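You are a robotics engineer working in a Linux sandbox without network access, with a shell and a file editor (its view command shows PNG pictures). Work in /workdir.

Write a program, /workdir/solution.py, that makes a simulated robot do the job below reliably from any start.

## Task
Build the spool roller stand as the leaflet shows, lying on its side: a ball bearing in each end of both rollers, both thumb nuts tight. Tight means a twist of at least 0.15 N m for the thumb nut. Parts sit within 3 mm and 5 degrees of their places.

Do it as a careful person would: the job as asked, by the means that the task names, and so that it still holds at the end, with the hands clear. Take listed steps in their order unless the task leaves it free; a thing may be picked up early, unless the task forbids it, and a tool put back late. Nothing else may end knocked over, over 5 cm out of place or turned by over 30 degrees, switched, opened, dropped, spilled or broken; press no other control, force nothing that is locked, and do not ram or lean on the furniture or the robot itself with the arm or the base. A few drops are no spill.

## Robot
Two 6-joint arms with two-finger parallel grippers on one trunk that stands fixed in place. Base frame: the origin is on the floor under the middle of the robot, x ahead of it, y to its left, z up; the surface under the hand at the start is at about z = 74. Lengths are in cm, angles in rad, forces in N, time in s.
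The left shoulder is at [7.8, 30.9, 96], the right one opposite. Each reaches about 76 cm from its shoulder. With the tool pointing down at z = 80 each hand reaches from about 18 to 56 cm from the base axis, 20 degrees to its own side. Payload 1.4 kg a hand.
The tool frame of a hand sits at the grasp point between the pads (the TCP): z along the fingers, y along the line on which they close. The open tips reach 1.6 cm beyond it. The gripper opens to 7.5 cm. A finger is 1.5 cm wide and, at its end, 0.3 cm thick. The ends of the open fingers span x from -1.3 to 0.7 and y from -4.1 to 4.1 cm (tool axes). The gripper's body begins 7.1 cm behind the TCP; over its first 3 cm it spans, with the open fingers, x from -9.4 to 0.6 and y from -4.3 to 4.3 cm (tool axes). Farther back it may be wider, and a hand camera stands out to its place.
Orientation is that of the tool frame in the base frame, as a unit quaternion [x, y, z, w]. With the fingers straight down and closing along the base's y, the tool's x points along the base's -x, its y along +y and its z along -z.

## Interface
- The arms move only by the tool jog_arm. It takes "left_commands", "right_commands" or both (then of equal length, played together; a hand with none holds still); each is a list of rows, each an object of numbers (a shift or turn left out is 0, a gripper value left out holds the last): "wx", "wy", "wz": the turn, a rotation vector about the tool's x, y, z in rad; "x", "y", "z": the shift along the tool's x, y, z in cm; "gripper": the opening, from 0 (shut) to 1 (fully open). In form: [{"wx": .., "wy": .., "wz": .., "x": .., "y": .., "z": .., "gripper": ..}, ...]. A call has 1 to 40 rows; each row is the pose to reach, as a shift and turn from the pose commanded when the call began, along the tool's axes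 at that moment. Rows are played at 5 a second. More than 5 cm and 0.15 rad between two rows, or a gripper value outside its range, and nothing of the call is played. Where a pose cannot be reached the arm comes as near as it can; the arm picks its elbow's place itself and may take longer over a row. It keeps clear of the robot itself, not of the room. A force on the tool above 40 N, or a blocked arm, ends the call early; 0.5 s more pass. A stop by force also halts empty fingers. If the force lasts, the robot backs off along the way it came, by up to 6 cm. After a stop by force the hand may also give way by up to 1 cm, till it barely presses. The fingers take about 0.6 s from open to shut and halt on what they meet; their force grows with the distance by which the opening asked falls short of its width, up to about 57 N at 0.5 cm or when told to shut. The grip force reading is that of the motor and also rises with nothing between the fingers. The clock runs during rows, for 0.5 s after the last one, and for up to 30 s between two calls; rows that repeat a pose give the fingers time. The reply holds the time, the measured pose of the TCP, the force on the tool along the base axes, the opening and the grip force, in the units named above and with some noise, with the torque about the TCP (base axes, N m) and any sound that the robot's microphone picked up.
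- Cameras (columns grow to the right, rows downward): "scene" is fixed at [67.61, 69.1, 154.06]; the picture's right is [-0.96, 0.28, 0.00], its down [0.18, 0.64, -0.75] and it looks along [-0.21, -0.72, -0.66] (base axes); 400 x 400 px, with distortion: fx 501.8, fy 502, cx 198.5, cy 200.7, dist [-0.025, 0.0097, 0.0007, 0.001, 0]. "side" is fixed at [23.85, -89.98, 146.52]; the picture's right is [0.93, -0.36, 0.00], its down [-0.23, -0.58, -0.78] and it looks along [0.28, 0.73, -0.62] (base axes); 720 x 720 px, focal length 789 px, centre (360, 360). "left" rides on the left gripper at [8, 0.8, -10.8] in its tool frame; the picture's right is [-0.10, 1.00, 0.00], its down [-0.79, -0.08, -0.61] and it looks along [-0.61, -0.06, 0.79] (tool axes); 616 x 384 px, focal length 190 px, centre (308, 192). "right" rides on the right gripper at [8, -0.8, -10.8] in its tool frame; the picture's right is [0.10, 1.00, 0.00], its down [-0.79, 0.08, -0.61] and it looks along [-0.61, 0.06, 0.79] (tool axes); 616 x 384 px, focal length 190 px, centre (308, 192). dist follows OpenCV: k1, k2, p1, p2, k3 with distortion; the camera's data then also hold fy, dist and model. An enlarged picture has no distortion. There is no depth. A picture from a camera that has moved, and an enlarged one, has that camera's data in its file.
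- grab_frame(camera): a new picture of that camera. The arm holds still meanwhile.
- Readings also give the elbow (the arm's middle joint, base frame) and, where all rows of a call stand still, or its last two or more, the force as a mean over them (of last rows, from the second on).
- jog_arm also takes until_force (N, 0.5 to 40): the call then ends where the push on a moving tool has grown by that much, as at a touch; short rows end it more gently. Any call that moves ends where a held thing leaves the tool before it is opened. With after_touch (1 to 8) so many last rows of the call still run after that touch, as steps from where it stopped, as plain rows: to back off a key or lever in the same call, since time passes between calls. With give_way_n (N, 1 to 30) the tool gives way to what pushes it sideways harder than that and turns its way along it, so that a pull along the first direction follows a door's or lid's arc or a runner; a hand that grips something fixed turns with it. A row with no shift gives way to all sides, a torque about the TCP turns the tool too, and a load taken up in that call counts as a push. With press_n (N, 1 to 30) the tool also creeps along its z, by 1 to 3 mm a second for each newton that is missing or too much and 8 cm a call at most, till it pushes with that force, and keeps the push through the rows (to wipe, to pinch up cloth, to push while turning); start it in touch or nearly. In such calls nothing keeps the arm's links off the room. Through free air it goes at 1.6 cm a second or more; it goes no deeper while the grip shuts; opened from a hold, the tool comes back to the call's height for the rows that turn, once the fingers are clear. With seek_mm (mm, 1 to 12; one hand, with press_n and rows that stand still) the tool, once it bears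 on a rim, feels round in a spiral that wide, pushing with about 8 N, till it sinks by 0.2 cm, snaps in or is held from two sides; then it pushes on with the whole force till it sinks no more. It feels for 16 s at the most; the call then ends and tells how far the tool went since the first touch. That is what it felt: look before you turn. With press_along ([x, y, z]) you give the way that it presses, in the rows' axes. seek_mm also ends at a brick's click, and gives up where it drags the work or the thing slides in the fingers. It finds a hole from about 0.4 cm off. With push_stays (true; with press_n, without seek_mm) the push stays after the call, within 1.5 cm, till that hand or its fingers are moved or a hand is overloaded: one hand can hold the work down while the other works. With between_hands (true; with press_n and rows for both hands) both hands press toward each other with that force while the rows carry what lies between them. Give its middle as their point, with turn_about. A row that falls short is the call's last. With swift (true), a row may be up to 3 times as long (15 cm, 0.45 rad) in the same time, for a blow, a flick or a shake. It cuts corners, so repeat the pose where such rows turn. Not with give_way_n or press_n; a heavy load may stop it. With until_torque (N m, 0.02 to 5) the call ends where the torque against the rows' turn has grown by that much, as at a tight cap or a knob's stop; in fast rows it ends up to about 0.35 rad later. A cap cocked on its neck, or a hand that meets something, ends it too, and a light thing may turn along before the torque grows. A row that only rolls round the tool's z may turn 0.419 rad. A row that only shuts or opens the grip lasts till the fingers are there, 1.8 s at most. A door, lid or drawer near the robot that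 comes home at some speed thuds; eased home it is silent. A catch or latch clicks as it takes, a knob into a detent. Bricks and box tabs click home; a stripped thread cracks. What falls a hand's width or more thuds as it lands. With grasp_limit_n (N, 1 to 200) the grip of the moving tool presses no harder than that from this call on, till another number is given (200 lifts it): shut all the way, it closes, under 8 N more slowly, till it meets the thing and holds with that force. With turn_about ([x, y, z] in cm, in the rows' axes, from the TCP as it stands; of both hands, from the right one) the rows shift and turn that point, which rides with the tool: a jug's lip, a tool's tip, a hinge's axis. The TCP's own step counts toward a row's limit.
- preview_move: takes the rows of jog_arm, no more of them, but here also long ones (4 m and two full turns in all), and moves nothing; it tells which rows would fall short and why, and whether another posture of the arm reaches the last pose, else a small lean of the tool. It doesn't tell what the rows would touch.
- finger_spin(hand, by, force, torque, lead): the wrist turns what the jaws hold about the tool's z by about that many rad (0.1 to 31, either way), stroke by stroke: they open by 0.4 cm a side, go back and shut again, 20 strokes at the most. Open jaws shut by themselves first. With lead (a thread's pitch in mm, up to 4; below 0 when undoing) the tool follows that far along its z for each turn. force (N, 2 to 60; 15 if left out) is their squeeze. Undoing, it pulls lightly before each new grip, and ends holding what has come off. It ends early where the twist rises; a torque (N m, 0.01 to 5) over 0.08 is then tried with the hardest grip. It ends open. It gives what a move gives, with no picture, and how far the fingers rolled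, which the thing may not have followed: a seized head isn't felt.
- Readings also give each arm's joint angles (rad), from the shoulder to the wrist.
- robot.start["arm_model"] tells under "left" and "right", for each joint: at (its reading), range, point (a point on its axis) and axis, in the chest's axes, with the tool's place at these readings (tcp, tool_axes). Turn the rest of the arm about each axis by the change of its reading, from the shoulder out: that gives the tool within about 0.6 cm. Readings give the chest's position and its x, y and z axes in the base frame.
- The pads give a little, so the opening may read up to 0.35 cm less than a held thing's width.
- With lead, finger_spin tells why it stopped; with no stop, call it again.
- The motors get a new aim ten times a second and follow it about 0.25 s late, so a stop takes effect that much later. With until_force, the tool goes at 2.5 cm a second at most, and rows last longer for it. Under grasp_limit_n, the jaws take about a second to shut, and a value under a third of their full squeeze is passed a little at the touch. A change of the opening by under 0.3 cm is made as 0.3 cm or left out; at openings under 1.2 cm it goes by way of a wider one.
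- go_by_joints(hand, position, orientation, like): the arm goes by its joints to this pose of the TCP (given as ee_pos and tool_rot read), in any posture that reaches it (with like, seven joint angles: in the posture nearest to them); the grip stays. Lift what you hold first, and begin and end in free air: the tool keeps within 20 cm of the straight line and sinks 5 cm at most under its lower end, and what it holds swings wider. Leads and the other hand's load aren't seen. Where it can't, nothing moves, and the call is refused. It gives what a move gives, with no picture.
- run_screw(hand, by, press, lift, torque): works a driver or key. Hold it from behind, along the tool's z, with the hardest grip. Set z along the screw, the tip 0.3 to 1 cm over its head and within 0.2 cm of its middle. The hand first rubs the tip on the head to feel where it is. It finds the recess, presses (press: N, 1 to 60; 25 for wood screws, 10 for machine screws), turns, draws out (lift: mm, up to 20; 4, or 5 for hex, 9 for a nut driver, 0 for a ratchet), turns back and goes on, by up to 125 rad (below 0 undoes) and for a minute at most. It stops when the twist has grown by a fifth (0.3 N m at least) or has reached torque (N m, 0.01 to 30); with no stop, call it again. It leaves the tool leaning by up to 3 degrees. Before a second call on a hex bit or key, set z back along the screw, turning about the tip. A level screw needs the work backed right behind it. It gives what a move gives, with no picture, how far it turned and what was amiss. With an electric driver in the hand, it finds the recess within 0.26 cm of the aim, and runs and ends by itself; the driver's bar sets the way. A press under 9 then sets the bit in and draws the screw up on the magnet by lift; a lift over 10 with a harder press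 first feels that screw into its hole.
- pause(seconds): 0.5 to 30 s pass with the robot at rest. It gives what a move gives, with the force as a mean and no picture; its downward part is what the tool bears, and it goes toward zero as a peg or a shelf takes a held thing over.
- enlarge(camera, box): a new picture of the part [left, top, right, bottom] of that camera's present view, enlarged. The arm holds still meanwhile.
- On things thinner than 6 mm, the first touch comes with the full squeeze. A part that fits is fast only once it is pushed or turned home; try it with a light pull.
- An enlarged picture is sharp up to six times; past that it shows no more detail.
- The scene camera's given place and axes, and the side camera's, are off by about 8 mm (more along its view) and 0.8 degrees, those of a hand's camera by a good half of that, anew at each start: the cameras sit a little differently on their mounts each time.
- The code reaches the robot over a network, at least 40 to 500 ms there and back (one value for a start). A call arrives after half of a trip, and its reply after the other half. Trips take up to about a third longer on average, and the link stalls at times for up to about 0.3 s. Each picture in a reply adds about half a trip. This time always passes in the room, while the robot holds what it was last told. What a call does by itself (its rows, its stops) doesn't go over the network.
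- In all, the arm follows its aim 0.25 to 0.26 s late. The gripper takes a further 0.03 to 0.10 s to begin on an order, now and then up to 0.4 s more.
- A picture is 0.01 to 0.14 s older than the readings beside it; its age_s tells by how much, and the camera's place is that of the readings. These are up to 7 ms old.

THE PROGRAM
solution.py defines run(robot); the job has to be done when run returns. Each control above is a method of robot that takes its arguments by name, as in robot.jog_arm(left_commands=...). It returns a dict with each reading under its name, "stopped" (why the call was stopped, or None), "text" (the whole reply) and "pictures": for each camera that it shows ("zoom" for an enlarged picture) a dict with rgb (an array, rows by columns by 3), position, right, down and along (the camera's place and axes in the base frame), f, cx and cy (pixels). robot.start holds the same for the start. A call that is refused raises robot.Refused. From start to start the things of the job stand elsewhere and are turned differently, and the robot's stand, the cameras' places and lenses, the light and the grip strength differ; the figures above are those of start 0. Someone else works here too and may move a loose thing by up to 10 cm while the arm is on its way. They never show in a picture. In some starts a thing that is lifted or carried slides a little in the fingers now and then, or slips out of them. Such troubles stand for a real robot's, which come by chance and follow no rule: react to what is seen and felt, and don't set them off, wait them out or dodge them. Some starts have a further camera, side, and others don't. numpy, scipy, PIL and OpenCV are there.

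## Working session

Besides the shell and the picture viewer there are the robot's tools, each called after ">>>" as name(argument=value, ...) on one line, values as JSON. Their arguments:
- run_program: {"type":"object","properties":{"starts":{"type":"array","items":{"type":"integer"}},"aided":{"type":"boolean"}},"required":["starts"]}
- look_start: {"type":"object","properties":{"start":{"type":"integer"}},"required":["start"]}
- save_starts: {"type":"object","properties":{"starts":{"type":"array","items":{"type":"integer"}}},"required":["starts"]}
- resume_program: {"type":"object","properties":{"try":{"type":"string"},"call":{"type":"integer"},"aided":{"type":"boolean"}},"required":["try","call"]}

Start 0 reads:
t: 0.0
left_ee_pos: [27.81, 43.07, 99.25]
left_tool_rot: [-0.004, 1.0, 0.002, -0.005]
left_force: [-0.7, -1.2, 0.3]
left_moment: [0.02, -0.01, 0.04]
left_width: 7.49
left_gripper_force: 0.1
left_joint angles: [-0.459, 0.087, 0.0, 1.686, 1.375, 1.578, -0.452]
left_elbow: [9.81, 31.89, 122.31]
right_ee_pos: [29.24, -16.28, 99.71]
right_tool_rot: [-0.004, 1.0, 0.002, 0.003]
right_force: [-0.7, -0.5, 0.7]
right_moment: [0.02, 0.05, 0.03]
right_width: 7.49
right_gripper_force: 0.0
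right_joint angles: [0.461, 0.134, 0.0, 1.613, 1.389, 1.569, 0.454]
right_elbow: [11.0, -27.51, 122.2]
chest position: [-0.0, 0.0, 96.01]
chest axes: [[1.0, 0.0004, 0.0], [-0.0004, 1.0, 0.0], [0.0, 0.0, 1.0]]
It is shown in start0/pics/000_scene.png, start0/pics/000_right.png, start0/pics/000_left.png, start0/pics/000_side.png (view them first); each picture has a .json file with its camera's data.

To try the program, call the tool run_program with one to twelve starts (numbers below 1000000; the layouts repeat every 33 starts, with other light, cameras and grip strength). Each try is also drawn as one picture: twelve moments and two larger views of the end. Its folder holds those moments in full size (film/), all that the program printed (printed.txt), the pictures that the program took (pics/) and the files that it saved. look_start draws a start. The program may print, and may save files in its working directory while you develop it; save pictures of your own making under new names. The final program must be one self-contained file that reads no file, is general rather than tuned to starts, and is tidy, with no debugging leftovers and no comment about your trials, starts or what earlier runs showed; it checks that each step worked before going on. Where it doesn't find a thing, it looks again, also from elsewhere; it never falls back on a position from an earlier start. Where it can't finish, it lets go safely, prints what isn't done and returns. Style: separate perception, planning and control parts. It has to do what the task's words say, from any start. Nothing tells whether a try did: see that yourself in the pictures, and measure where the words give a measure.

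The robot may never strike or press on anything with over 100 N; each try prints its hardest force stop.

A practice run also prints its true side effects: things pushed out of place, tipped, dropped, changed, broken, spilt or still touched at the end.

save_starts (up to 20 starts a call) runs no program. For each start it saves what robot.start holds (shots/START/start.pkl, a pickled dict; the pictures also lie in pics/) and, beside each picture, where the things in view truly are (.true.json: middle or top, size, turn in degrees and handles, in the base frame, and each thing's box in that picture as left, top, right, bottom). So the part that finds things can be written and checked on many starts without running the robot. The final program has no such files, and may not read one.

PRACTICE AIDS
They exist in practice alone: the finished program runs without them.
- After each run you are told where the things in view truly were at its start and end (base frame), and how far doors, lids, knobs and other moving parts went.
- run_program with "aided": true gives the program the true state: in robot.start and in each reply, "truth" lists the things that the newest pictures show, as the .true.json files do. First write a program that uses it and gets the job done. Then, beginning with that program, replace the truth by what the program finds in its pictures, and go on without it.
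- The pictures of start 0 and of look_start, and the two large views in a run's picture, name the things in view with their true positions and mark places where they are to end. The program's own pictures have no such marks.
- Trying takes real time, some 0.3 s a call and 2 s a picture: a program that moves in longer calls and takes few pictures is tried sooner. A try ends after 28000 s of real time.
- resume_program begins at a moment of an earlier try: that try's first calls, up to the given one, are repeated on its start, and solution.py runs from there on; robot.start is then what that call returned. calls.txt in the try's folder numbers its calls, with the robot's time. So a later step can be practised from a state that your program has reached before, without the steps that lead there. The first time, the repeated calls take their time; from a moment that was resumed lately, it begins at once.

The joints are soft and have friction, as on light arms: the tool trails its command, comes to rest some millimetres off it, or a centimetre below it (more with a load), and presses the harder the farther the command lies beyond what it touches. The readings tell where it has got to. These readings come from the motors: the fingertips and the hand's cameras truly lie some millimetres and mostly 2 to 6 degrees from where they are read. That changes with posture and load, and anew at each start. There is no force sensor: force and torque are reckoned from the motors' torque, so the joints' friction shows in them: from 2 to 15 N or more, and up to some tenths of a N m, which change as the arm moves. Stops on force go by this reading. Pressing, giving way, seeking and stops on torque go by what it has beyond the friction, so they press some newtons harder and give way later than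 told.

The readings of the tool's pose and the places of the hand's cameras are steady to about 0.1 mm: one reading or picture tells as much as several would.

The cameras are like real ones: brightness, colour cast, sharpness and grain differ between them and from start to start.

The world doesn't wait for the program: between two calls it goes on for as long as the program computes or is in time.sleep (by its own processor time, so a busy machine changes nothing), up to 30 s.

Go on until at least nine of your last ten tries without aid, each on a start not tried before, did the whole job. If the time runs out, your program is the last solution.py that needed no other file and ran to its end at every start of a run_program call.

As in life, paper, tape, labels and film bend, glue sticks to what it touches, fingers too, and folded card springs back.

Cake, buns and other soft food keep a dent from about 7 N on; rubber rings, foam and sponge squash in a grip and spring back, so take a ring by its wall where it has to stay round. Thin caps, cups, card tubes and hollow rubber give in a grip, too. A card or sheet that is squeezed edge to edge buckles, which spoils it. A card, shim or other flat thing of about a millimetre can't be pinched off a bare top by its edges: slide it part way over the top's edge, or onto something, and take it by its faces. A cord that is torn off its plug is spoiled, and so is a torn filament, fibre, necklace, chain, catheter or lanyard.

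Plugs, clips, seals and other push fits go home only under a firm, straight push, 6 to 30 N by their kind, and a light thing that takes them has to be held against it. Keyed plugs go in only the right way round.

```bash
cd /workdir; ls -laR . | head -60; nproc; free -g; python3 -c "import sys, numpy, scipy, cv2, PIL; print(sys.version, numpy.__version__, scipy.__version__, cv2.__version__, PIL.__version__)"
```

```text
.:
total 16
drwxr-xr-x  4 agent agent 4096 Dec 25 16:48 .
drwxr-xr-x 22 root  root  4096 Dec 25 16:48 ..
drwxr-xr-x  2 agent agent 4096 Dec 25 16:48 pics
drwxr-xr-x  3 agent agent 4096 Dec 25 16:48 start0

./pics:
total 8
drwxr-xr-x 2 agent agent 4096 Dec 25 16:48 .
drwxr-xr-x 4 agent agent 4096 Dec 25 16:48 ..

./start0:
total 12
drwxr-xr-x 3 agent agent 4096 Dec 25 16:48 .
drwxr-xr-x 4 agent agent 4096 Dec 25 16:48 ..
drwxr-xr-x 2 agent agent 4096 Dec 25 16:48 pics

./start0/pics:
total 1644
drwxr-xr-x 2 agent agent   4096 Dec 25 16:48 .
drwxr-xr-x 3 agent agent   4096 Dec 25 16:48 ..
-rw-r--r-- 1 agent agent    196 Jan  1  1970 000_left.json
-rw-r--r-- 1 agent agent 294470 Jan  1  1970 000_left.png
-rw-r--r-- 1 agent agent    196 Jan  1  1970 000_right.json
-rw-r--r-- 1 agent agent 370035 Jan  1  1970 000_right.png
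-rw-r--r-- 1 agent agent    270 Jan  1  1970 000_scene.json
-rw-r--r-- 1 agent agent 232473 Jan  1  1970 000_scene.png
-rw-r--r-- 1 agent agent    197 Jan  1  1970 000_side.json
-rw-r--r-- 1 agent agent 755565 Jan  1  1970 000_side.png
2
               total        used        free      shared  buff/cache   available
Mem:               3           0           3           0           0           3
Swap:              0           0           0
3.13.15 (main, Aug  5 2026, 12:25:43) [GCC 15.3.0] 2.3.5 1.16.1 4.12.0 12.3.0
```

View /workdir/start0/pics/000_scene.png

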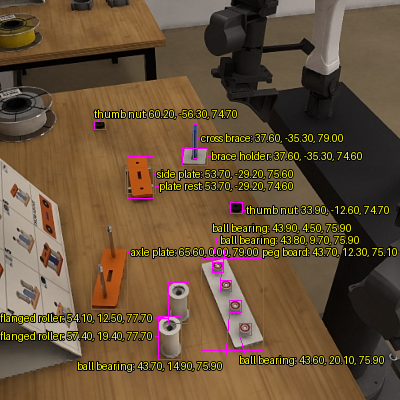

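View /workdir/start0/pics/000_right.png

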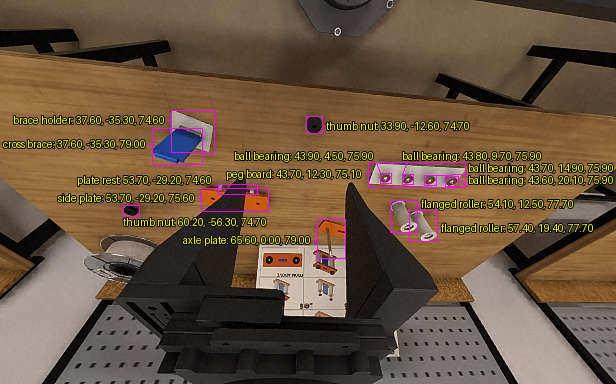

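View /workdir/start0/pics/000_left.png

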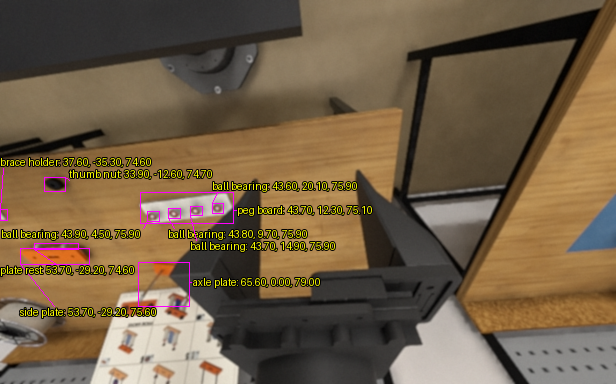

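View /workdir/start0/pics/000_side.png

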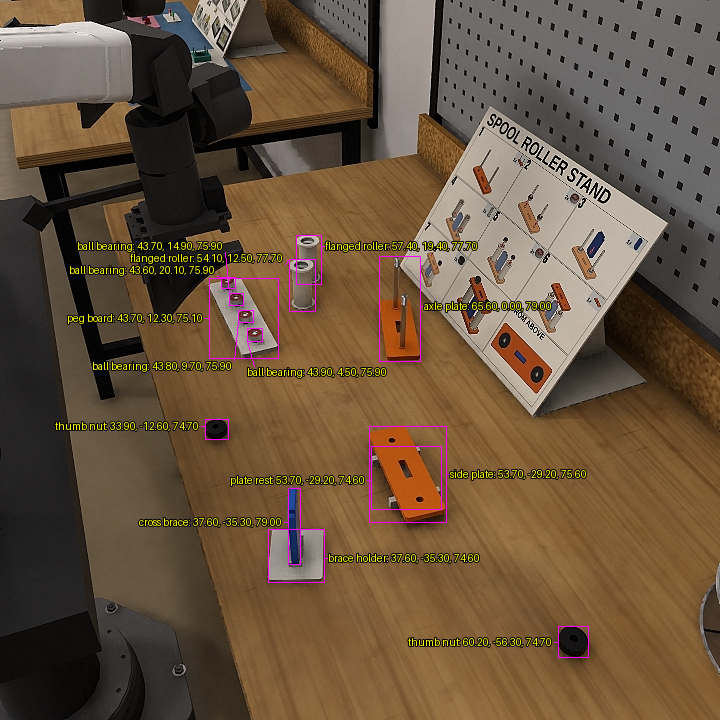

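>>> save_starts(starts=[0,1,2,3,4,5,6,7,8,9,10,11,12,13,14,15,16,17,18,19])

```text
shots/0: start.pkl, pics/000_scene.true.json, pics/000_right.true.json, pics/000_left.true.json, pics/000_side.true.json
shots/1: start.pkl, pics/000_scene.true.json, pics/000_right.true.json, pics/000_left.true.json, pics/000_side.true.json
shots/2: start.pkl, pics/000_scene.true.json, pics/000_right.true.json, pics/000_left.true.json, pics/000_side.true.json
shots/3: start.pkl, pics/000_scene.true.json, pics/000_right.true.json, pics/000_left.true.json, pics/000_side.true.json
shots/4: start.pkl, pics/000_scene.true.json, pics/000_right.true.json, pics/000_left.true.json, pics/000_side.true.json
shots/5: start.pkl, pics/000_scene.true.json, pics/000_right.true.json, pics/000_left.true.json, pics/000_side.true.json
shots/6: start.pkl, pics/000_scene.true.json, pics/000_right.true.json, pics/000_left.true.json, pics/000_side.true.json
shots/7: start.pkl, pics/000_scene.true.json, pics/000_right.true.json, pics/000_left.true.json, pics/000_side.true.json
shots/8: start.pkl, pics/000_scene.true.json, pics/000_right.true.json, pics/000_left.true.json, pics/000_side.true.json
shots/9: start.pkl, pics/000_scene.true.json, pics/000_right.true.json, pics/000_left.true.json, pics/000_side.true.json
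shots/10: start.pkl, pics/000_scene.true.json, pics/000_right.true.json, pics/000_left.true.json, pics/000_side.true.json
shots/11: start.pkl, pics/000_scene.true.json, pics/000_right.true.json, pics/000_left.true.json, pics/000_side.true.json
shots/12: start.pkl, pics/000_scene.true.json, pics/000_right.true.json, pics/000_left.true.json, pics/000_side.true.json
shots/13: start.pkl, pics/000_scene.true.json, pics/000_right.true.json, pics/000_left.true.json, pics/000_side.true.json
shots/14: start.pkl, pics/000_scene.true.json, pics/000_right.true.json, pics/000_left.true.json, pics/000_side.true.json
shots/15: start.pkl, pics/000_scene.true.json, pics/000_right.true.json, pics/000_left.true.json, pics/000_side.true.json
shots/16: start.pkl, pics/000_scene.true.json, pics/000_right.true.json, pics/000_left.true.json, pics/000_side.true.json
shots/17: start.pkl, pics/000_scene.true.json, pics/000_right.true.json, pics/000_left.true.json, pics/000_side.true.json
shots/18: start.pkl, pics/000_scene.true.json, pics/000_right.true.json, pics/000_left.true.json, pics/000_side.true.json
shots/19: start.pkl, pics/000_scene.true.json, pics/000_right.true.json, pics/000_left.true.json, pics/000_side.true.json
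```

```bash
cd /workdir; cat start0/pics/*.json; pip list 2>/dev/null
```

```text
{"position": [20.06, 43.79, 110.09], "right": [0.0882, 0.9961, 0.0038], "down": [0.7944, -0.0726, 0.6031], "along": [0.601, -0.0502, -0.7977], "f": 190.2, "cx": 308.0, "cy": 192.0, "age_s": 0.042}{"position": [21.3, -17.06, 110.39], "right": [-0.1066, 0.9943, 0.0051], "down": [0.7838, 0.0809, 0.6158], "along": [0.6119, 0.0696, -0.7879], "f": 190.2, "cx": 308.0, "cy": 192.0, "age_s": 0.046}{"position": [67.61, 69.1, 154.06], "right": [-0.9603, 0.2788, 0.0], "down": [0.1849, 0.6366, -0.7487], "along": [-0.2088, -0.719, -0.6629], "f": 501.8, "cx": 198.5, "cy": 200.7, "fy": 502.0, "dist": [-0.025, 0.0097, 0.0007, 0.001, 0], "model": "radial", "age_s": 0.102}{"position": [23.85, -89.98, 146.52], "right": [0.9316, -0.3635, 0.0], "down": [-0.2267, -0.5811, -0.7816], "along": [0.2841, 0.7282, -0.6237], "f": 788.9, "cx": 360.0, "cy": 360.0, "age_s": 0.122}
```

>>> save_starts(starts=[20,21,22,23,24,25,26,27,28,29,30,31,32,33,34,35,36,37,38,39])

```text
shots/20: start.pkl, pics/000_scene.true.json, pics/000_right.true.json, pics/000_left.true.json, pics/000_side.true.json
shots/21: start.pkl, pics/000_scene.true.json, pics/000_right.true.json, pics/000_left.true.json, pics/000_side.true.json
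shots/22: start.pkl, pics/000_scene.true.json, pics/000_right.true.json, pics/000_left.true.json, pics/000_side.true.json
shots/23: start.pkl, pics/000_scene.true.json, pics/000_right.true.json, pics/000_left.true.json, pics/000_side.true.json
shots/24: start.pkl, pics/000_scene.true.json, pics/000_right.true.json, pics/000_left.true.json, pics/000_side.true.json
shots/25: start.pkl, pics/000_scene.true.json, pics/000_right.true.json, pics/000_left.true.json, pics/000_side.true.json
shots/26: start.pkl, pics/000_scene.true.json, pics/000_right.true.json, pics/000_left.true.json, pics/000_side.true.json
shots/27: start.pkl, pics/000_scene.true.json, pics/000_right.true.json, pics/000_left.true.json, pics/000_side.true.json
shots/28: start.pkl, pics/000_scene.true.json, pics/000_right.true.json, pics/000_left.true.json, pics/000_side.true.json
shots/29: start.pkl, pics/000_scene.true.json, pics/000_right.true.json, pics/000_left.true.json, pics/000_side.true.json
shots/30: start.pkl, pics/000_scene.true.json, pics/000_right.true.json, pics/000_left.true.json, pics/000_side.true.json
shots/31: start.pkl, pics/000_scene.true.json, pics/000_right.true.json, pics/000_left.true.json, pics/000_side.true.json
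shots/32: start.pkl, pics/000_scene.true.json, pics/000_right.true.json, pics/000_left.true.json, pics/000_side.true.json
shots/33: start.pkl, pics/000_scene.true.json, pics/000_right.true.json, pics/000_left.true.json, pics/000_side.true.json
shots/34: start.pkl, pics/000_scene.true.json, pics/000_right.true.json, pics/000_left.true.json, pics/000_side.true.json
shots/35: start.pkl, pics/000_scene.true.json, pics/000_right.true.json, pics/000_left.true.json, pics/000_side.true.json
shots/36: start.pkl, pics/000_scene.true.json, pics/000_right.true.json, pics/000_left.true.json, pics/000_side.true.json
shots/37: start.pkl, pics/000_scene.true.json, pics/000_right.true.json, pics/000_left.true.json, pics/000_side.true.json
shots/38: start.pkl, pics/000_scene.true.json, pics/000_right.true.json, pics/000_left.true.json, pics/000_side.true.json
shots/39: start.pkl, pics/000_scene.true.json, pics/000_right.true.json, pics/000_left.true.json, pics/000_side.true.json
```

```bash
cd /workdir; ls shots/0 shots/0/pics; cat shots/0/pics/000_side.true.json; python3 -c "
import pickle
s=pickle.load(open('shots/0/start.pkl','rb'))
for k,v in s.items():
    if k=='pictures':
        for c,p in v.items(): print(c,{kk:(vv if kk!='rgb' else vv.shape) for kk,vv in p.items()})
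    else: print(k,':',v)
"
```

```text
shots/0:
pics
start.pkl

shots/0/pics:
000_left.json
000_left.png
000_left.true.json
000_right.json
000_right.png
000_right.true.json
000_scene.json
000_scene.png
000_scene.true.json
000_side.json
000_side.png
000_side.true.json
{"time_s": 0.0, "things": [{"name": "axle plate", "centre": [65.6, 0.0, 79.0], "size": [15.0, 5.0, 10.1], "yaw": -108.0, "tilt": 0, "foot_top_z": [74.0, 84.1], "box": [379, 256, 420, 361]}, {"name": "ball bearing", "centre": [43.6, 20.1, 75.9], "size": [2.2, 2.2, 0.7], "yaw": -89.0, "tilt": 0, "foot_top_z": [75.6, 76.3], "box": [221, 277, 235, 288]}, {"name": "flanged roller", "centre": [54.1, 12.5, 77.7], "size": [3.8, 3.8, 7.4], "yaw": -86.0, "tilt": 0, "foot_top_z": [74.0, 81.4], "box": [289, 259, 315, 311]}, {"name": "ball bearing", "centre": [43.8, 9.7, 75.9], "size": [2.2, 2.2, 0.7], "yaw": -89.0, "tilt": 0, "foot_top_z": [75.6, 76.3], "box": [238, 310, 253, 322]}, {"name": "ball bearing", "centre": [43.7, 14.9, 75.9], "size": [2.2, 2.2, 0.7], "yaw": -89.0, "tilt": 0, "foot_top_z": [75.6, 76.3], "box": [229, 293, 243, 305]}, {"name": "flanged roller", "centre": [57.4, 19.4, 77.7], "size": [3.8, 3.8, 7.4], "yaw": 95.0, "tilt": 0, "foot_top_z": [74.0, 81.4], "box": [296, 235, 321, 284]}, {"name": "ball bearing", "centre": [43.9, 4.5, 75.9], "size": [2.2, 2.2, 0.7], "yaw": -89.0, "tilt": 0, "foot_top_z": [75.6, 76.3], "box": [247, 328, 262, 341]}, {"name": "cross brace", "centre": [37.6, -35.3, 79.0], "size": [4.2, 0.8, 9.1], "yaw": -110.0, "tilt": 0, "foot_top_z": [74.5, 83.6], "box": [288, 488, 300, 564]}, {"name": "side plate", "centre": [53.7, -29.2, 75.6], "size": [15.0, 5.0, 0.8], "yaw": -95.0, "tilt": 0, "foot_top_z": [75.2, 76.0], "box": [369, 426, 446, 522]}, {"name": "thumb nut", "centre": [33.9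, -12.6, 74.7], "size": [2.8, 2.8, 1.4], "yaw": 112.0, "tilt": 0, "foot_top_z": [74.0, 75.4], "box": [205, 419, 228, 439]}, {"name": "thumb nut", "centre": [60.2, -56.3, 74.7], "size": [2.8, 2.8, 1.4], "yaw": -28.0, "tilt": 0, "foot_top_z": [74.0, 75.4], "box": [558, 626, 588, 657]}, {"name": "brace holder", "centre": [37.6, -35.3, 74.6], "size": [7.0, 6.0, 1.2], "yaw": -110.0, "tilt": 0, "foot_top_z": [74.0, 75.2], "box": [268, 529, 324, 582]}, {"name": "plate rest", "centre": [53.7, -29.2, 74.6], "size": [11.0, 6.4, 1.2], "yaw": -95.0, "tilt": 0, "foot_top_z": [74.0, 75.2], "box": [371, 446, 441, 509]}, {"name": "peg board", "centre": [43.7, 12.3, 75.1], "size": [20.8, 5.6, 2.2], "yaw": -89.0, "tilt": 0, "foot_top_z": [74.0, 76.2], "box": [209, 278, 278, 358]}]}stopped : None
text : t: 0.0
left_ee_pos: [27.81, 43.07, 99.25]
left_tool_rot: [-0.004, 1.0, 0.002, -0.005]
left_force: [-0.7, -1.2, 0.3]
left_moment: [0.02, -0.01, 0.04]
left_width: 7.49
left_gripper_force: 0.1
left_joint angles: [-0.459, 0.087, 0.0, 1.686, 1.375, 1.578, -0.452]
left_elbow: [9.81, 31.89, 122.31]
right_ee_pos: [29.24, -16.28, 99.71]
right_tool_rot: [-0.004, 1.0, 0.002, 0.003]
right_force: [-0.7, -0.5, 0.7]
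right_moment: [0.02, 0.05, 0.03]
right_width: 7.49
right_gripper_force: 0.0
right_joint angles: [0.461, 0.134, 0.0, 1.613, 1.389, 1.569, 0.454]
right_elbow: [11.0, -27.51, 122.2]
chest position: [-0.0, 0.0, 96.01]
chest axes: [[1.0, 0.0004, 0.0], [-0.0004, 1.0, 0.0], [0.0, 0.0, 1.0]]
t : 0.0
left_ee_pos : [27.81, 43.07, 99.25]
left_tool_rot : [-0.004, 1.0, 0.002, -0.005]
left_force : [-0.7, -1.2, 0.3]
left_moment : [0.02, -0.01, 0.04]
left_width : 7.49
left_gripper_force : 0.1
left_joint angles : [-0.459, 0.087, 0.0, 1.686, 1.375, 1.578, -0.452]
left_elbow : [9.81, 31.89, 122.31]
right_ee_pos : [29.24, -16.28, 99.71]
right_tool_rot : [-0.004, 1.0, 0.002, 0.003]
right_force : [-0.7, -0.5, 0.7]
right_moment : [0.02, 0.05, 0.03]
right_width : 7.49
right_gripper_force : 0.0
right_joint angles : [0.461, 0.134, 0.0, 1.613, 1.389, 1.569, 0.454]
right_elbow : [11.0, -27.51, 122.2]
chest position : [-0.0, 0.0, 96.01]
chest axes : [[1.0, 0.0004, 0.0], [-0.0004, 1.0, 0.0], [0.0, 0.0, 1.0]]
scene {'position': array([ 67.61,  69.1 , 154.06]), 'right': array([-0.9603,  0.2788,  0.    ]), 'down': array([ 0.1849,  0.6366, -0.7487]), 'along': array([-0.2088, -0.719 , -0.6629]), 'f': 501.8, 'cx': 198.5, 'cy': 200.7, 'fy': 502.0, 'dist': array([-0.025 ,  0.0097,  0.0007,  0.001 ,  0.    ]), 'model': 'radial', 'age_s': 0.102, 'rgb': (400, 400, 3)}
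right {'position': array([ 21.3 , -17.06, 110.39]), 'right': array([-0.1066,  0.9943,  0.0051]), 'down': array([0.7838, 0.0809, 0.6158]), 'along': array([ 0.6119,  0.0696, -0.7879]), 'f': 190.2, 'cx': 308.0, 'cy': 192.0, 'age_s': 0.046, 'rgb': (384, 616, 3)}
left {'position': array([ 20.06,  43.79, 110.09]), 'right': array([0.0882, 0.9961, 0.0038]), 'down': array([ 0.7944, -0.0726,  0.6031]), 'along': array([ 0.601 , -0.0502, -0.7977]), 'f': 190.2, 'cx': 308.0, 'cy': 192.0, 'age_s': 0.042, 'rgb': (384, 616, 3)}
side {'position': array([ 23.85, -89.98, 146.52]), 'right': array([ 0.9316, -0.3635,  0.    ]), 'down': array([-0.2267, -0.5811, -0.7816]), 'along': array([ 0.2841,  0.7282, -0.6237]), 'f': 788.9, 'cx': 360.0, 'cy': 360.0, 'age_s': 0.122, 'rgb': (720, 720, 3)}
arm_model : {'left': {'at': [-0.4592, 0.08727, 0.0, 1.68669, 1.37584, 1.57795, -0.45134], 'range': [[-2.58309, 3.01942], [-1.53589, 2.05949], [0.0, 0.0], [0.03491, 3.05433], [-1.53589, 1.53589], [0.03491, 3.10669], [-2.05949, 2.05949]], 'point': [[6.0, 30.0, -4.09], [7.79, 30.88, 0.0], [7.79, 30.88, 0.0], [9.85, 31.9, 26.3], [32.45, 43.08, 27.24], [35.94, 44.8, 19.8], [32.36, 43.06, 16.31]], 'axis': [[0.0, 0.0, -1.0], [-0.4432, 0.8964, 0.0], [0.0, 0.0, 0.0], [-0.4432, 0.8964, 0.0], [-0.4432, 0.8964, 0.0], [0.8964, 0.4432, -0.0081], [0.0104, -0.0027, 0.9999]], 'slides': [False, False, False, False, False, False, False], 'tcp': [27.82, 43.06, 3.25], 'tool_axes': [[-0.9999, -0.0079, 0.0104], [-0.0079, 1.0, 0.0028], [-0.0104, 0.0027, -0.9999]]}, 'right': {'at': [0.46112, 0.13491, 0.0, 1.61181, 1.38858, 1.56957, 0.45361], 'range': [[-2.58309, 3.01942], [-1.53589, 2.05949], [0.0, 0.0], [0.03491, 3.05433], [-1.53589, 1.53589], [0.03491, 3.10669], [-2.05949, 2.05949]], 'point': [[6.0, -30.0, -4.09], [7.79, -29.11, 0.0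], [7.79, -29.11, 0.0], [10.97, -27.53, 26.16], [33.52, -16.33, 27.78], [37.09, -14.55, 20.4], [33.57, -16.3, 16.85]], 'axis': [[0.0, 0.0, 1.0], [-0.4449, 0.8956, 0.0], [0.0, 0.0, 0.0], [-0.4449, 0.8956, 0.0], [-0.4449, 0.8956, 0.0], [-0.8956, -0.4449, -0.0061], [0.0049, 0.0038, -1.0]], 'slides': [False, False, False, False, False, False, False], 'tcp': [29.24, -16.28, 3.72], 'tool_axes': [[-1.0, -0.0075, -0.0049], [-0.0075, 1.0, 0.0037], [0.0049, 0.0038, -1.0]]}}
```

```bash
cd /workdir; mkdir -p dev view; cat > dev/montage.py <<'EOF'
import pickle, numpy as np, cv2, json, sys
def load(s): return pickle.load(open(f'/workdir/shots/{s}/start.pkl','rb'))
if __name__=='__main__':
    for cam,per,cols in (('scene',12,4),('right',9,3),('left',9,3)):
        for k in range(0,33,per):
            ims=[]
            for s in range(k,k+per):
                im=load(s)['pictures'][cam]['rgb'].copy()
                cv2.putText(im,str(s),(5,20),0,0.7,(255,255,0),2)
                ims.append(im)
            rows=[np.hstack(ims[i:i+cols]) for i in range(0,per,cols)]
            cv2.imwrite(f'/workdir/view/m_{cam}_{k}.png',np.vstack(rows)[...,::-1])
EOF
python3 dev/montage.py; python3 - <<'EOF'
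import pickle, json, glob, numpy as np
for s in range(40):
    st=pickle.load(open(f'/workdir/shots/{s}/start.pkl','rb'))
    th={}
    for f in glob.glob(f'/workdir/shots/{s}/pics/*.true.json'):
        for t in json.load(open(f))['things']:
            th[(t['name'],tuple(t['centre']))]=t
    print(s, list(st['pictures']), st['left_ee_pos'], st['right_ee_pos'], st['chest position'])
    print('    ', '; '.join(f"{k[0]} {k[1][0]},{k[1][1]},{k[1][2]} y{t['yaw']:.0f}" for k,t in sorted(th.items()) if k[0] not in ('ball bearing','brace holder','plate rest')), len(th))
EOF
```

```text
0 ['scene', 'right', 'left', 'side'] [27.81, 43.07, 99.25] [29.24, -16.28, 99.71] [-0.0, 0.0, 96.01]
     axle plate 65.6,0.0,79.0 y-108; cross brace 37.6,-35.3,79.0 y-110; flanged roller 54.1,12.5,77.7 y-86; flanged roller 57.4,19.4,77.7 y95; peg board 43.7,12.3,75.1 y-89; side plate 53.7,-29.2,75.6 y-95; thumb nut 33.9,-12.6,74.7 y112; thumb nut 60.2,-56.3,74.7 y-28 14
1 ['scene', 'right', 'left', 'side'] [31.12, 12.03, 99.76] [31.11, -12.59, 99.72] [-0.0, 0.02, 95.99]
     axle plate 45.8,-1.2,79.0 y13; cross brace 41.7,-41.1,79.0 y-100; flanged roller 48.7,15.5,77.7 y-127; flanged roller 57.1,20.7,77.7 y-55; peg board 34.7,18.0,75.1 y-72; side plate 43.8,-15.6,75.6 y-88; thumb nut 27.9,-13.6,74.7 y0; thumb nut 53.2,-10.9,74.7 y-5 14
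2 ['scene', 'right', 'left', 'side'] [30.97, 12.49, 99.73] [30.7, -13.5, 99.71] [0.0, 0.0, 95.99]
     axle plate 57.0,27.1,79.0 y0; cross brace 59.8,-38.9,79.0 y-119; flanged roller 45.1,32.5,77.7 y-6; flanged roller 61.6,2.8,77.7 y-108; peg board 35.9,14.9,75.1 y-75; side plate 56.0,-22.9,75.6 y-73; thumb nut 38.4,-40.2,74.7 y-88; thumb nut 55.4,-6.3,74.7 y-71 13
3 ['scene', 'right', 'left', 'side'] [32.05, 23.3, 99.7] [29.63, -39.96, 99.6] [-0.0, 0.0, 96.0]
     axle plate 53.2,7.8,79.0 y81; cross brace 40.3,-16.7,79.0 y-87; flanged roller 38.9,28.8,77.7 y-164; flanged roller 39.5,44.9,77.7 y55; peg board 51.7,28.9,75.1 y-58; side plate 51.0,-10.0,75.6 y-109; thumb nut 38.4,9.9,74.7 y40; thumb nut 62.2,-8.2,74.7 y-56 14
4 ['scene', 'right', 'left', 'side'] [26.24, 8.24, 99.69] [30.32, -14.61, 99.77] [-0.0, 0.01, 96.0]
     axle plate 46.9,-9.0,79.0 y-89; cross brace 30.5,-36.2,79.0 y-57; flanged roller 39.3,1.9,77.7 y-72; flanged roller 50.8,23.5,77.7 y-59; peg board 34.6,17.7,75.1 y-108; side plate 56.9,-27.5,75.6 y-110; thumb nut 32.3,-22.4,74.7 y27; thumb nut 44.9,-36.0,74.7 y9 14
5 ['scene', 'right', 'left', 'side'] [29.17, 41.09, 99.56] [31.07, -24.49, 99.71] [-0.01, 0.01, 95.99]
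     axle plate 40.2,-22.0,79.0 y127; cross brace 54.5,-34.7,79.0 y-85; flanged roller 46.1,45.0,77.7 y-51; flanged roller 55.5,2.5,77.7 y-153; peg board 42.4,14.5,75.1 y-106; side plate 55.7,-20.7,75.6 y-92; thumb nut 39.2,-6.4,74.7 y64; thumb nut 46.1,-38.0,74.7 y-74 14
6 ['scene', 'right', 'left', 'side'] [30.22, 14.35, 99.73] [27.85, -43.02, 99.46] [0.0, 0.02, 95.99]
     axle plate 55.8,4.4,79.0 y-8; cross brace 43.7,-37.1,79.0 y-58; flanged roller 39.1,28.0,77.7 y159; flanged roller 56.6,16.5,77.7 y-83; peg board 30.7,22.5,75.1 y-85; side plate 55.3,-22.8,75.6 y-74; thumb nut 30.5,2.2,74.7 y5; thumb nut 48.1,-7.2,74.7 y-32 14
7 ['scene', 'right', 'left', 'side'] [29.51, 15.57, 99.73] [26.2, -8.38, 99.71] [-0.0, -0.01, 96.0]
     axle plate 42.7,3.6,79.0 y-98; cross brace 31.9,-34.5,79.0 y-110; flanged roller 31.7,40.4,77.7 y83; flanged roller 50.8,8.2,77.7 y-83; peg board 31.7,21.7,75.1 y-88; side plate 45.1,-14.9,75.6 y-71; thumb nut 23.7,-32.1,74.7 y-74; thumb nut 34.6,-25.0,74.7 y-133 14
8 ['scene', 'right', 'left', 'side'] [29.58, 15.48, 99.72] [26.11, -8.34, 99.73] [-0.01, -0.0, 96.0]
     axle plate 37.8,-2.8,79.0 y-40; cross brace 44.1,-41.7,79.0 y-71; flanged roller 24.8,5.0,77.7 y-54; flanged roller 45.2,27.4,77.7 y157; peg board 32.4,16.4,75.1 y-88; side plate 37.2,-18.9,75.6 y-98; thumb nut 23.0,-8.3,74.7 y18; thumb nut 27.1,-2.1,74.7 y-179 13
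9 ['scene', 'right', 'left', 'side'] [26.28, 45.71, 102.95] [25.77, -9.15, 99.72] [-0.0, -0.01, 95.99]
     axle plate 39.7,-0.7,79.0 y29; cross brace 29.0,-30.1,79.0 y-78; flanged roller 39.9,12.9,77.7 y-57; flanged roller 48.5,11.4,77.7 y-56; peg board 26.1,22.7,75.1 y-94; side plate 41.2,-16.0,75.6 y-106; thumb nut 35.0,-38.4,74.7 y-75; thumb nut 53.0,-5.8,74.7 y-44 14
10 ['scene', 'right', 'left', 'side'] [30.74, 12.99, 99.71] [31.03, -12.75, 99.72] [0.01, -0.01, 96.0]
     axle plate 35.2,-3.2,79.0 y-61; cross brace 54.9,-34.5,79.0 y-63; flanged roller 44.8,36.3,77.7 y14; flanged roller 53.5,11.5,77.7 y169; peg board 33.7,25.1,75.1 y-97; side plate 52.1,-19.4,75.6 y-88; thumb nut 27.4,-18.7,74.7 y50; thumb nut 38.3,-20.4,74.7 y-29 14
11 ['scene', 'right', 'left', 'side'] [31.67, 23.57, 99.7] [26.26, -8.16, 99.69] [-0.01, -0.0, 95.97]
     axle plate 44.0,6.4,79.0 y-171; cross brace 33.9,-27.6,79.0 y-68; flanged roller 30.8,14.2,77.7 y-15; flanged roller 39.8,45.1,77.7 y54; leaflet 66.0,12.0,87.3 y-96; peg board 43.4,22.7,75.1 y-80; side plate 46.9,-15.5,75.6 y-83; thumb nut 23.6,-31.8,74.7 y28; thumb nut 40.0,-1.8,74.7 y-71 15
12 ['scene', 'right', 'left', 'side'] [29.59, 15.54, 99.72] [25.95, -8.95, 99.67] [0.0, -0.02, 95.97]
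     axle plate 36.3,6.6,79.0 y-135; cross brace 32.2,-20.7,79.0 y-91; flanged roller 48.5,16.8,77.7 y176; flanged roller 50.1,31.0,77.7 y5; leaflet 69.3,12.0,87.3 y-87; peg board 31.8,33.6,75.1 y-108; side plate 56.7,-19.4,75.6 y-97; thumb nut 28.2,-7.0,74.7 y168; thumb nut 39.5,-37.6,74.7 y125 15
13 ['scene', 'right', 'left', 'side'] [27.68, 43.1, 99.59] [33.31, -21.24, 99.73] [-0.01, -0.0, 95.99]
     axle plate 38.7,-13.1,79.0 y33; cross brace 57.4,-46.7,79.0 y-60; flanged roller 50.4,8.7,77.7 y56; flanged roller 58.6,19.8,77.7 y-3; peg board 37.1,15.8,75.1 y-89; side plate 53.3,-24.5,75.6 y-94; thumb nut 34.9,-23.4,74.7 y-102; thumb nut 54.6,-4.5,74.7 y-73 14
14 ['scene', 'right', 'left', 'side'] [26.03, 8.17, 99.73] [29.04, -16.55, 102.28] [0.0, 0.0, 96.02]
     axle plate 26.1,-18.6,79.0 y-95; cross brace 33.6,-32.6,79.0 y-58; flanged roller 34.2,-1.8,77.7 y-86; flanged roller 39.3,35.8,77.7 y-154; leaflet 68.8,-10.4,87.3 y-108; peg board 31.9,25.3,75.1 y-92; side plate 48.0,-22.8,75.6 y-91; thumb nut 38.6,-12.1,74.7 y8; thumb nut 40.6,-6.3,74.7 y-106 15
15 ['scene', 'right', 'left', 'side'] [30.47, 13.72, 102.07] [31.44, -11.27, 99.78] [0.0, -0.01, 96.01]
     axle plate 50.4,6.5,79.0 y-68; cross brace 46.4,-35.4,79.0 y-58; flanged roller 33.7,42.1,77.7 y-14; flanged roller 39.8,13.0,77.7 y-91; leaflet 70.5,-8.5,87.3 y-97; peg board 30.2,23.5,75.1 y-105; side plate 46.2,-19.1,75.6 y-111; thumb nut 27.0,6.2,74.7 y169; thumb nut 34.9,-25.6,74.7 y23 15
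16 ['scene', 'right', 'left', 'side'] [32.97, 21.66, 99.74] [27.6, -43.46, 99.55] [-0.0, -0.02, 96.0]
     axle plate 44.4,-0.8,79.0 y-132; cross brace 38.9,-33.5,79.0 y-85; flanged roller 36.8,11.3,77.7 y147; flanged roller 49.5,38.9,77.7 y-7; peg board 32.0,26.0,75.1 y-87; side plate 52.8,-19.1,75.6 y-119; thumb nut 34.0,-3.5,74.7 y30; thumb nut 40.9,-18.8,74.7 y-174 14
17 ['scene', 'right', 'left', 'side'] [28.63, 17.37, 99.69] [27.07, -3.85, 99.76] [0.0, -0.01, 95.98]
     axle plate 46.8,5.9,79.0 y129; cross brace 38.1,-25.0,79.0 y-118; flanged roller 35.9,43.4,77.7 y59; flanged roller 42.7,26.7,77.7 y-4; peg board 33.4,25.5,75.1 y-96; side plate 50.6,-13.6,75.6 y-84; thumb nut 32.9,-12.7,74.7 y-172; thumb nut 38.9,-14.0,74.7 y2 14
18 ['scene', 'right', 'left', 'side'] [30.67, 13.25, 99.76] [29.89, -15.38, 99.72] [-0.0, -0.02, 96.0]
     axle plate 52.9,-5.2,79.0 y168; cross brace 59.0,-34.8,79.0 y-50; flanged roller 34.5,8.8,77.7 y81; flanged roller 50.4,33.4,77.7 y-148; peg board 48.6,11.0,75.1 y-95; side plate 45.8,-23.5,75.6 y-111; thumb nut 34.2,-17.0,74.7 y93; thumb nut 41.4,-7.2,74.7 y-81 14
19 ['scene', 'right', 'left', 'side'] [30.5, 13.63, 99.7] [30.16, -14.63, 102.77] [0.01, 0.02, 96.01]
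     axle plate 59.9,-3.0,79.0 y40; cross brace 36.7,-40.6,79.0 y-98; flanged roller 50.8,33.7,77.7 y-50; flanged roller 55.5,13.1,77.7 y21; peg board 42.6,12.2,75.1 y-76; side plate 53.1,-25.9,75.6 y-100; thumb nut 37.1,-18.8,74.7 y-174; thumb nut 42.4,-15.2,74.7 y92 14
20 ['scene', 'right', 'left', 'side'] [31.03, 12.27, 99.76] [24.15, -48.46, 99.54] [0.01, -0.01, 96.0]
     axle plate 43.1,-3.2,79.0 y-28; cross brace 64.6,-47.1,79.0 y-94; flanged roller 60.0,23.7,77.7 y30; flanged roller 61.2,0.6,77.7 y-86; peg board 42.1,17.0,75.1 y-82; side plate 52.7,-29.8,75.6 y-83; thumb nut 38.9,-31.0,74.7 y-69; thumb nut 60.3,-17.0,74.7 y24 13
21 ['scene', 'right', 'left', 'side'] [22.26, 50.34, 102.35] [28.73, -41.52, 99.53] [-0.01, 0.01, 95.99]
     axle plate 60.9,16.1,79.0 y-33; cross brace 40.9,-11.1,79.0 y-86; flanged roller 37.9,54.4,77.7 y162; flanged roller 41.0,11.2,77.7 y-141; peg board 51.9,42.4,75.1 y-60; side plate 67.0,-12.7,75.6 y-89; thumb nut 52.0,-27.8,74.7 y-97; thumb nut 52.8,-3.6,74.7 y-65 13
22 ['scene', 'right', 'left', 'side'] [30.43, 14.15, 99.71] [26.31, -45.38, 99.55] [0.01, 0.02, 95.98]
     axle plate 62.6,-4.0,79.0 y139; cross brace 47.0,-26.5,79.0 y-64; flanged roller 48.9,6.3,77.7 y83; flanged roller 66.9,22.7,77.7 y111; peg board 43.5,23.6,75.1 y-72; side plate 61.7,-22.8,75.6 y-107; thumb nut 41.0,-7.8,74.7 y-23; thumb nut 41.5,-13.9,74.7 y-57 13
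23 ['scene', 'right', 'left', 'side'] [26.62, 6.79, 99.7] [30.13, -14.9, 99.75] [-0.01, 0.0, 95.98]
     axle plate 30.0,-18.0,79.0 y58; cross brace 27.6,-35.1,79.0 y-81; flanged roller 42.1,26.6,77.7 y-59; flanged roller 44.0,17.5,77.7 y-126; leaflet 65.6,-1.9,87.3 y-91; peg board 24.3,19.1,75.1 y-96; side plate 46.2,-18.0,75.6 y-119; thumb nut 46.2,-34.9,74.7 y84; thumb nut 56.8,-30.9,74.7 y-44 15
24 ['scene', 'right', 'left', 'side'] [26.32, 29.49, 99.67] [30.52, -37.7, 99.51] [-0.0, -0.01, 96.0]
     axle plate 36.0,8.6,79.0 y142; cross brace 36.0,-23.9,79.0 y-67; flanged roller 29.7,22.2,77.7 y162; flanged roller 44.1,34.1,77.7 y-29; peg board 30.2,41.0,75.1 y-106; side plate 46.5,-7.6,75.6 y-101; thumb nut 30.1,-15.1,74.7 y71; thumb nut 53.2,-23.0,74.7 y77 14
25 ['scene', 'right', 'left', 'side'] [22.29, 50.17, 99.65] [27.19, -2.45, 99.79] [0.0, -0.0, 95.99]
     axle plate 45.6,6.5,79.0 y-168; cross brace 53.1,-32.5,79.0 y-113; flanged roller 36.9,50.4,77.7 y94; flanged roller 38.4,23.1,77.7 y95; peg board 46.7,33.8,75.1 y-89; side plate 55.9,-17.8,75.6 y-67; thumb nut 35.8,-4.9,74.7 y-176; thumb nut 36.9,-11.7,74.7 y99 13
26 ['scene', 'right', 'left', 'side'] [27.99, 42.76, 99.43] [27.72, -18.6, 102.25] [0.02, 0.01, 95.98]
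     axle plate 42.9,-14.8,79.0 y97; cross brace 47.7,-47.3,79.0 y-122; flanged roller 55.7,2.5,77.7 y71; flanged roller 55.8,16.3,77.7 y-129; peg board 33.9,16.9,75.1 y-94; side plate 56.4,-24.0,75.6 y-58; thumb nut 34.5,-23.6,74.7 y94; thumb nut 41.7,7.4,74.7 y-65 14
27 ['scene', 'right', 'left', 'side'] [31.17, 24.57, 99.67] [27.28, 1.04, 99.8] [0.01, 0.01, 96.0]
     axle plate 41.7,12.3,79.0 y-22; cross brace 30.6,-19.0,79.0 y-67; flanged roller 44.8,22.5,77.7 y29; flanged roller 53.4,38.8,77.7 y73; leaflet 72.0,16.7,87.3 y-92; peg board 33.1,35.0,75.1 y-76; side plate 44.1,-12.5,75.6 y-129; thumb nut 38.3,-1.5,74.7 y-74; thumb nut 57.9,-4.5,74.7 y-91 15
28 ['scene', 'right', 'left', 'side'] [29.0, 16.8, 101.71] [27.4, -44.41, 99.52] [0.0, -0.01, 95.99]
     axle plate 50.4,-14.8,79.0 y-165; cross brace 56.2,-32.4,79.0 y-87; flanged roller 45.0,11.5,77.7 y68; flanged roller 50.0,38.8,77.7 y-122; peg board 40.7,28.1,75.1 y-84; side plate 63.0,-16.0,75.6 y-90; thumb nut 56.0,14.5,74.7 y10; thumb nut 67.8,-27.7,74.7 y26 13
29 ['scene', 'right', 'left', 'side'] [33.12, 21.49, 99.73] [26.94, -4.31, 99.78] [-0.01, 0.0, 96.0]
     axle plate 39.9,5.6,79.0 y-66; cross brace 50.1,-34.0,79.0 y-111; flanged roller 31.1,47.2,77.7 y-115; flanged roller 49.8,15.4,77.7 y-59; leaflet 72.4,17.8,87.3 y-71; peg board 37.8,32.2,75.1 y-96; side plate 57.4,-15.9,75.6 y-120; thumb nut 28.5,14.0,74.7 y52; thumb nut 32.4,-15.0,74.7 y-83 15
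30 ['scene', 'right', 'left', 'side'] [31.19, 12.01, 99.76] [25.01, -11.03, 102.81] [0.0, -0.01, 96.0]
     axle plate 44.5,-4.5,79.0 y-5; cross brace 35.9,-27.3,79.0 y-52; flanged roller 46.2,37.7,77.7 y63; flanged roller 47.2,8.7,77.7 y-28; leaflet 69.6,6.2,87.3 y-72; peg board 29.1,12.3,75.1 y-83; side plate 46.7,-19.5,75.6 y-74; thumb nut 26.2,-11.1,74.7 y54; thumb nut 33.0,-39.9,74.7 y-121 15
31 ['scene', 'right', 'left', 'side'] [32.74, 22.38, 99.7] [28.9, -41.7, 99.65] [0.0, 0.01, 95.99]
     axle plate 56.6,8.5,79.0 y10; cross brace 41.9,-28.3,79.0 y-126; flanged roller 49.9,46.2,77.7 y44; flanged roller 56.0,20.6,77.7 y178; peg board 42.1,33.8,75.1 y-89; side plate 64.8,-13.5,75.6 y-62; thumb nut 49.4,-9.8,74.7 y-69; thumb nut 58.1,-34.2,74.7 y172 13
32 ['scene', 'right', 'left', 'side'] [32.88, 22.29, 99.69] [31.02, -12.74, 99.71] [0.03, 0.03, 95.98]
     axle plate 50.7,15.9,79.0 y-158; cross brace 39.5,-36.6,79.0 y-79; flanged roller 28.5,26.7,77.7 y64; flanged roller 36.1,3.6,77.7 y-43; peg board 38.3,19.0,75.1 y-90; side plate 51.8,-18.3,75.6 y-96; thumb nut 41.5,-16.3,74.7 y-85; thumb nut 44.0,-23.6,74.7 y-62 14
33 ['scene', 'right', 'left', 'side'] [27.86, 43.14, 101.49] [29.75, -15.39, 99.7] [0.0, -0.01, 96.02]
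     axle plate 65.6,0.0,79.0 y-108; cross brace 37.6,-35.3,79.0 y-110; flanged roller 54.1,12.5,77.7 y-86; flanged roller 57.4,19.4,77.7 y95; peg board 43.7,12.3,75.1 y-89; side plate 53.7,-29.2,75.6 y-95; thumb nut 33.9,-12.6,74.7 y112; thumb nut 60.2,-56.3,74.7 y-28 14
34 ['scene', 'right', 'left', 'side'] [28.72, 17.42, 99.68] [26.78, -44.93, 99.63] [-0.02, 0.01, 95.99]
     axle plate 45.8,-1.2,79.0 y13; cross brace 41.6,-41.2,79.0 y-100; flanged roller 48.8,15.5,77.7 y-127; flanged roller 57.1,20.7,77.7 y-55; peg board 34.8,18.0,75.1 y-72; side plate 43.8,-15.6,75.6 y-88; thumb nut 27.9,-13.7,74.7 y0; thumb nut 53.2,-10.9,74.7 y-5 14
35 ['scene', 'right', 'left', 'side'] [29.44, 15.77, 102.74] [30.8, -12.92, 99.73] [-0.01, -0.0, 96.01]
     axle plate 57.0,27.1,79.0 y0; cross brace 59.8,-38.9,79.0 y-119; flanged roller 45.1,32.5,77.7 y-6; flanged roller 61.6,2.8,77.7 y-108; peg board 35.9,14.9,75.1 y-75; side plate 56.0,-22.9,75.6 y-73; thumb nut 38.4,-40.2,74.7 y-88; thumb nut 55.4,-6.3,74.7 y-71 13
36 ['scene', 'right', 'left', 'side'] [29.04, 27.16, 103.02] [27.1, -3.72, 99.79] [0.0, -0.0, 96.01]
     axle plate 53.2,7.8,79.0 y81; cross brace 40.3,-16.7,79.0 y-87; flanged roller 38.9,28.7,77.7 y-164; flanged roller 39.5,44.8,77.7 y55; peg board 51.7,28.9,75.1 y-58; side plate 51.0,-10.0,75.6 y-109; thumb nut 38.4,9.8,74.7 y40; thumb nut 62.2,-8.2,74.7 y-56 14
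37 ['scene', 'right', 'left', 'side'] [26.34, 7.91, 99.73] [28.53, -17.38, 102.27] [0.0, 0.01, 96.0]
     axle plate 46.9,-9.0,79.0 y-89; cross brace 30.5,-36.2,79.0 y-57; flanged roller 39.3,1.9,77.7 y-72; flanged roller 50.8,23.5,77.7 y-59; peg board 34.6,17.7,75.1 y-108; side plate 56.9,-27.5,75.6 y-110; thumb nut 32.2,-22.4,74.7 y27; thumb nut 44.9,-36.0,74.7 y9 14
38 ['scene', 'right', 'left', 'side'] [29.14, 41.03, 99.57] [32.56, -22.42, 99.74] [-0.01, 0.0, 95.99]
     axle plate 40.2,-22.0,79.0 y127; cross brace 54.5,-34.7,79.0 y-85; flanged roller 46.2,45.0,77.7 y-51; flanged roller 55.5,2.5,77.7 y-153; peg board 42.4,14.5,75.1 y-106; side plate 55.7,-20.7,75.6 y-92; thumb nut 39.2,-6.4,74.7 y64; thumb nut 46.1,-38.1,74.7 y-74 14
39 ['scene', 'right', 'left', 'side'] [35.46, 22.52, 99.72] [31.55, -11.24, 99.71] [-0.02, -0.0, 96.01]
     axle plate 55.8,4.4,79.0 y-8; cross brace 43.7,-37.1,79.0 y-58; flanged roller 39.1,28.0,77.7 y159; flanged roller 56.6,16.5,77.7 y-83; peg board 30.7,22.5,75.1 y-85; side plate 55.3,-22.8,75.6 y-74; thumb nut 30.5,2.2,74.7 y5; thumb nut 48.1,-7.2,74.7 y-32 14
```

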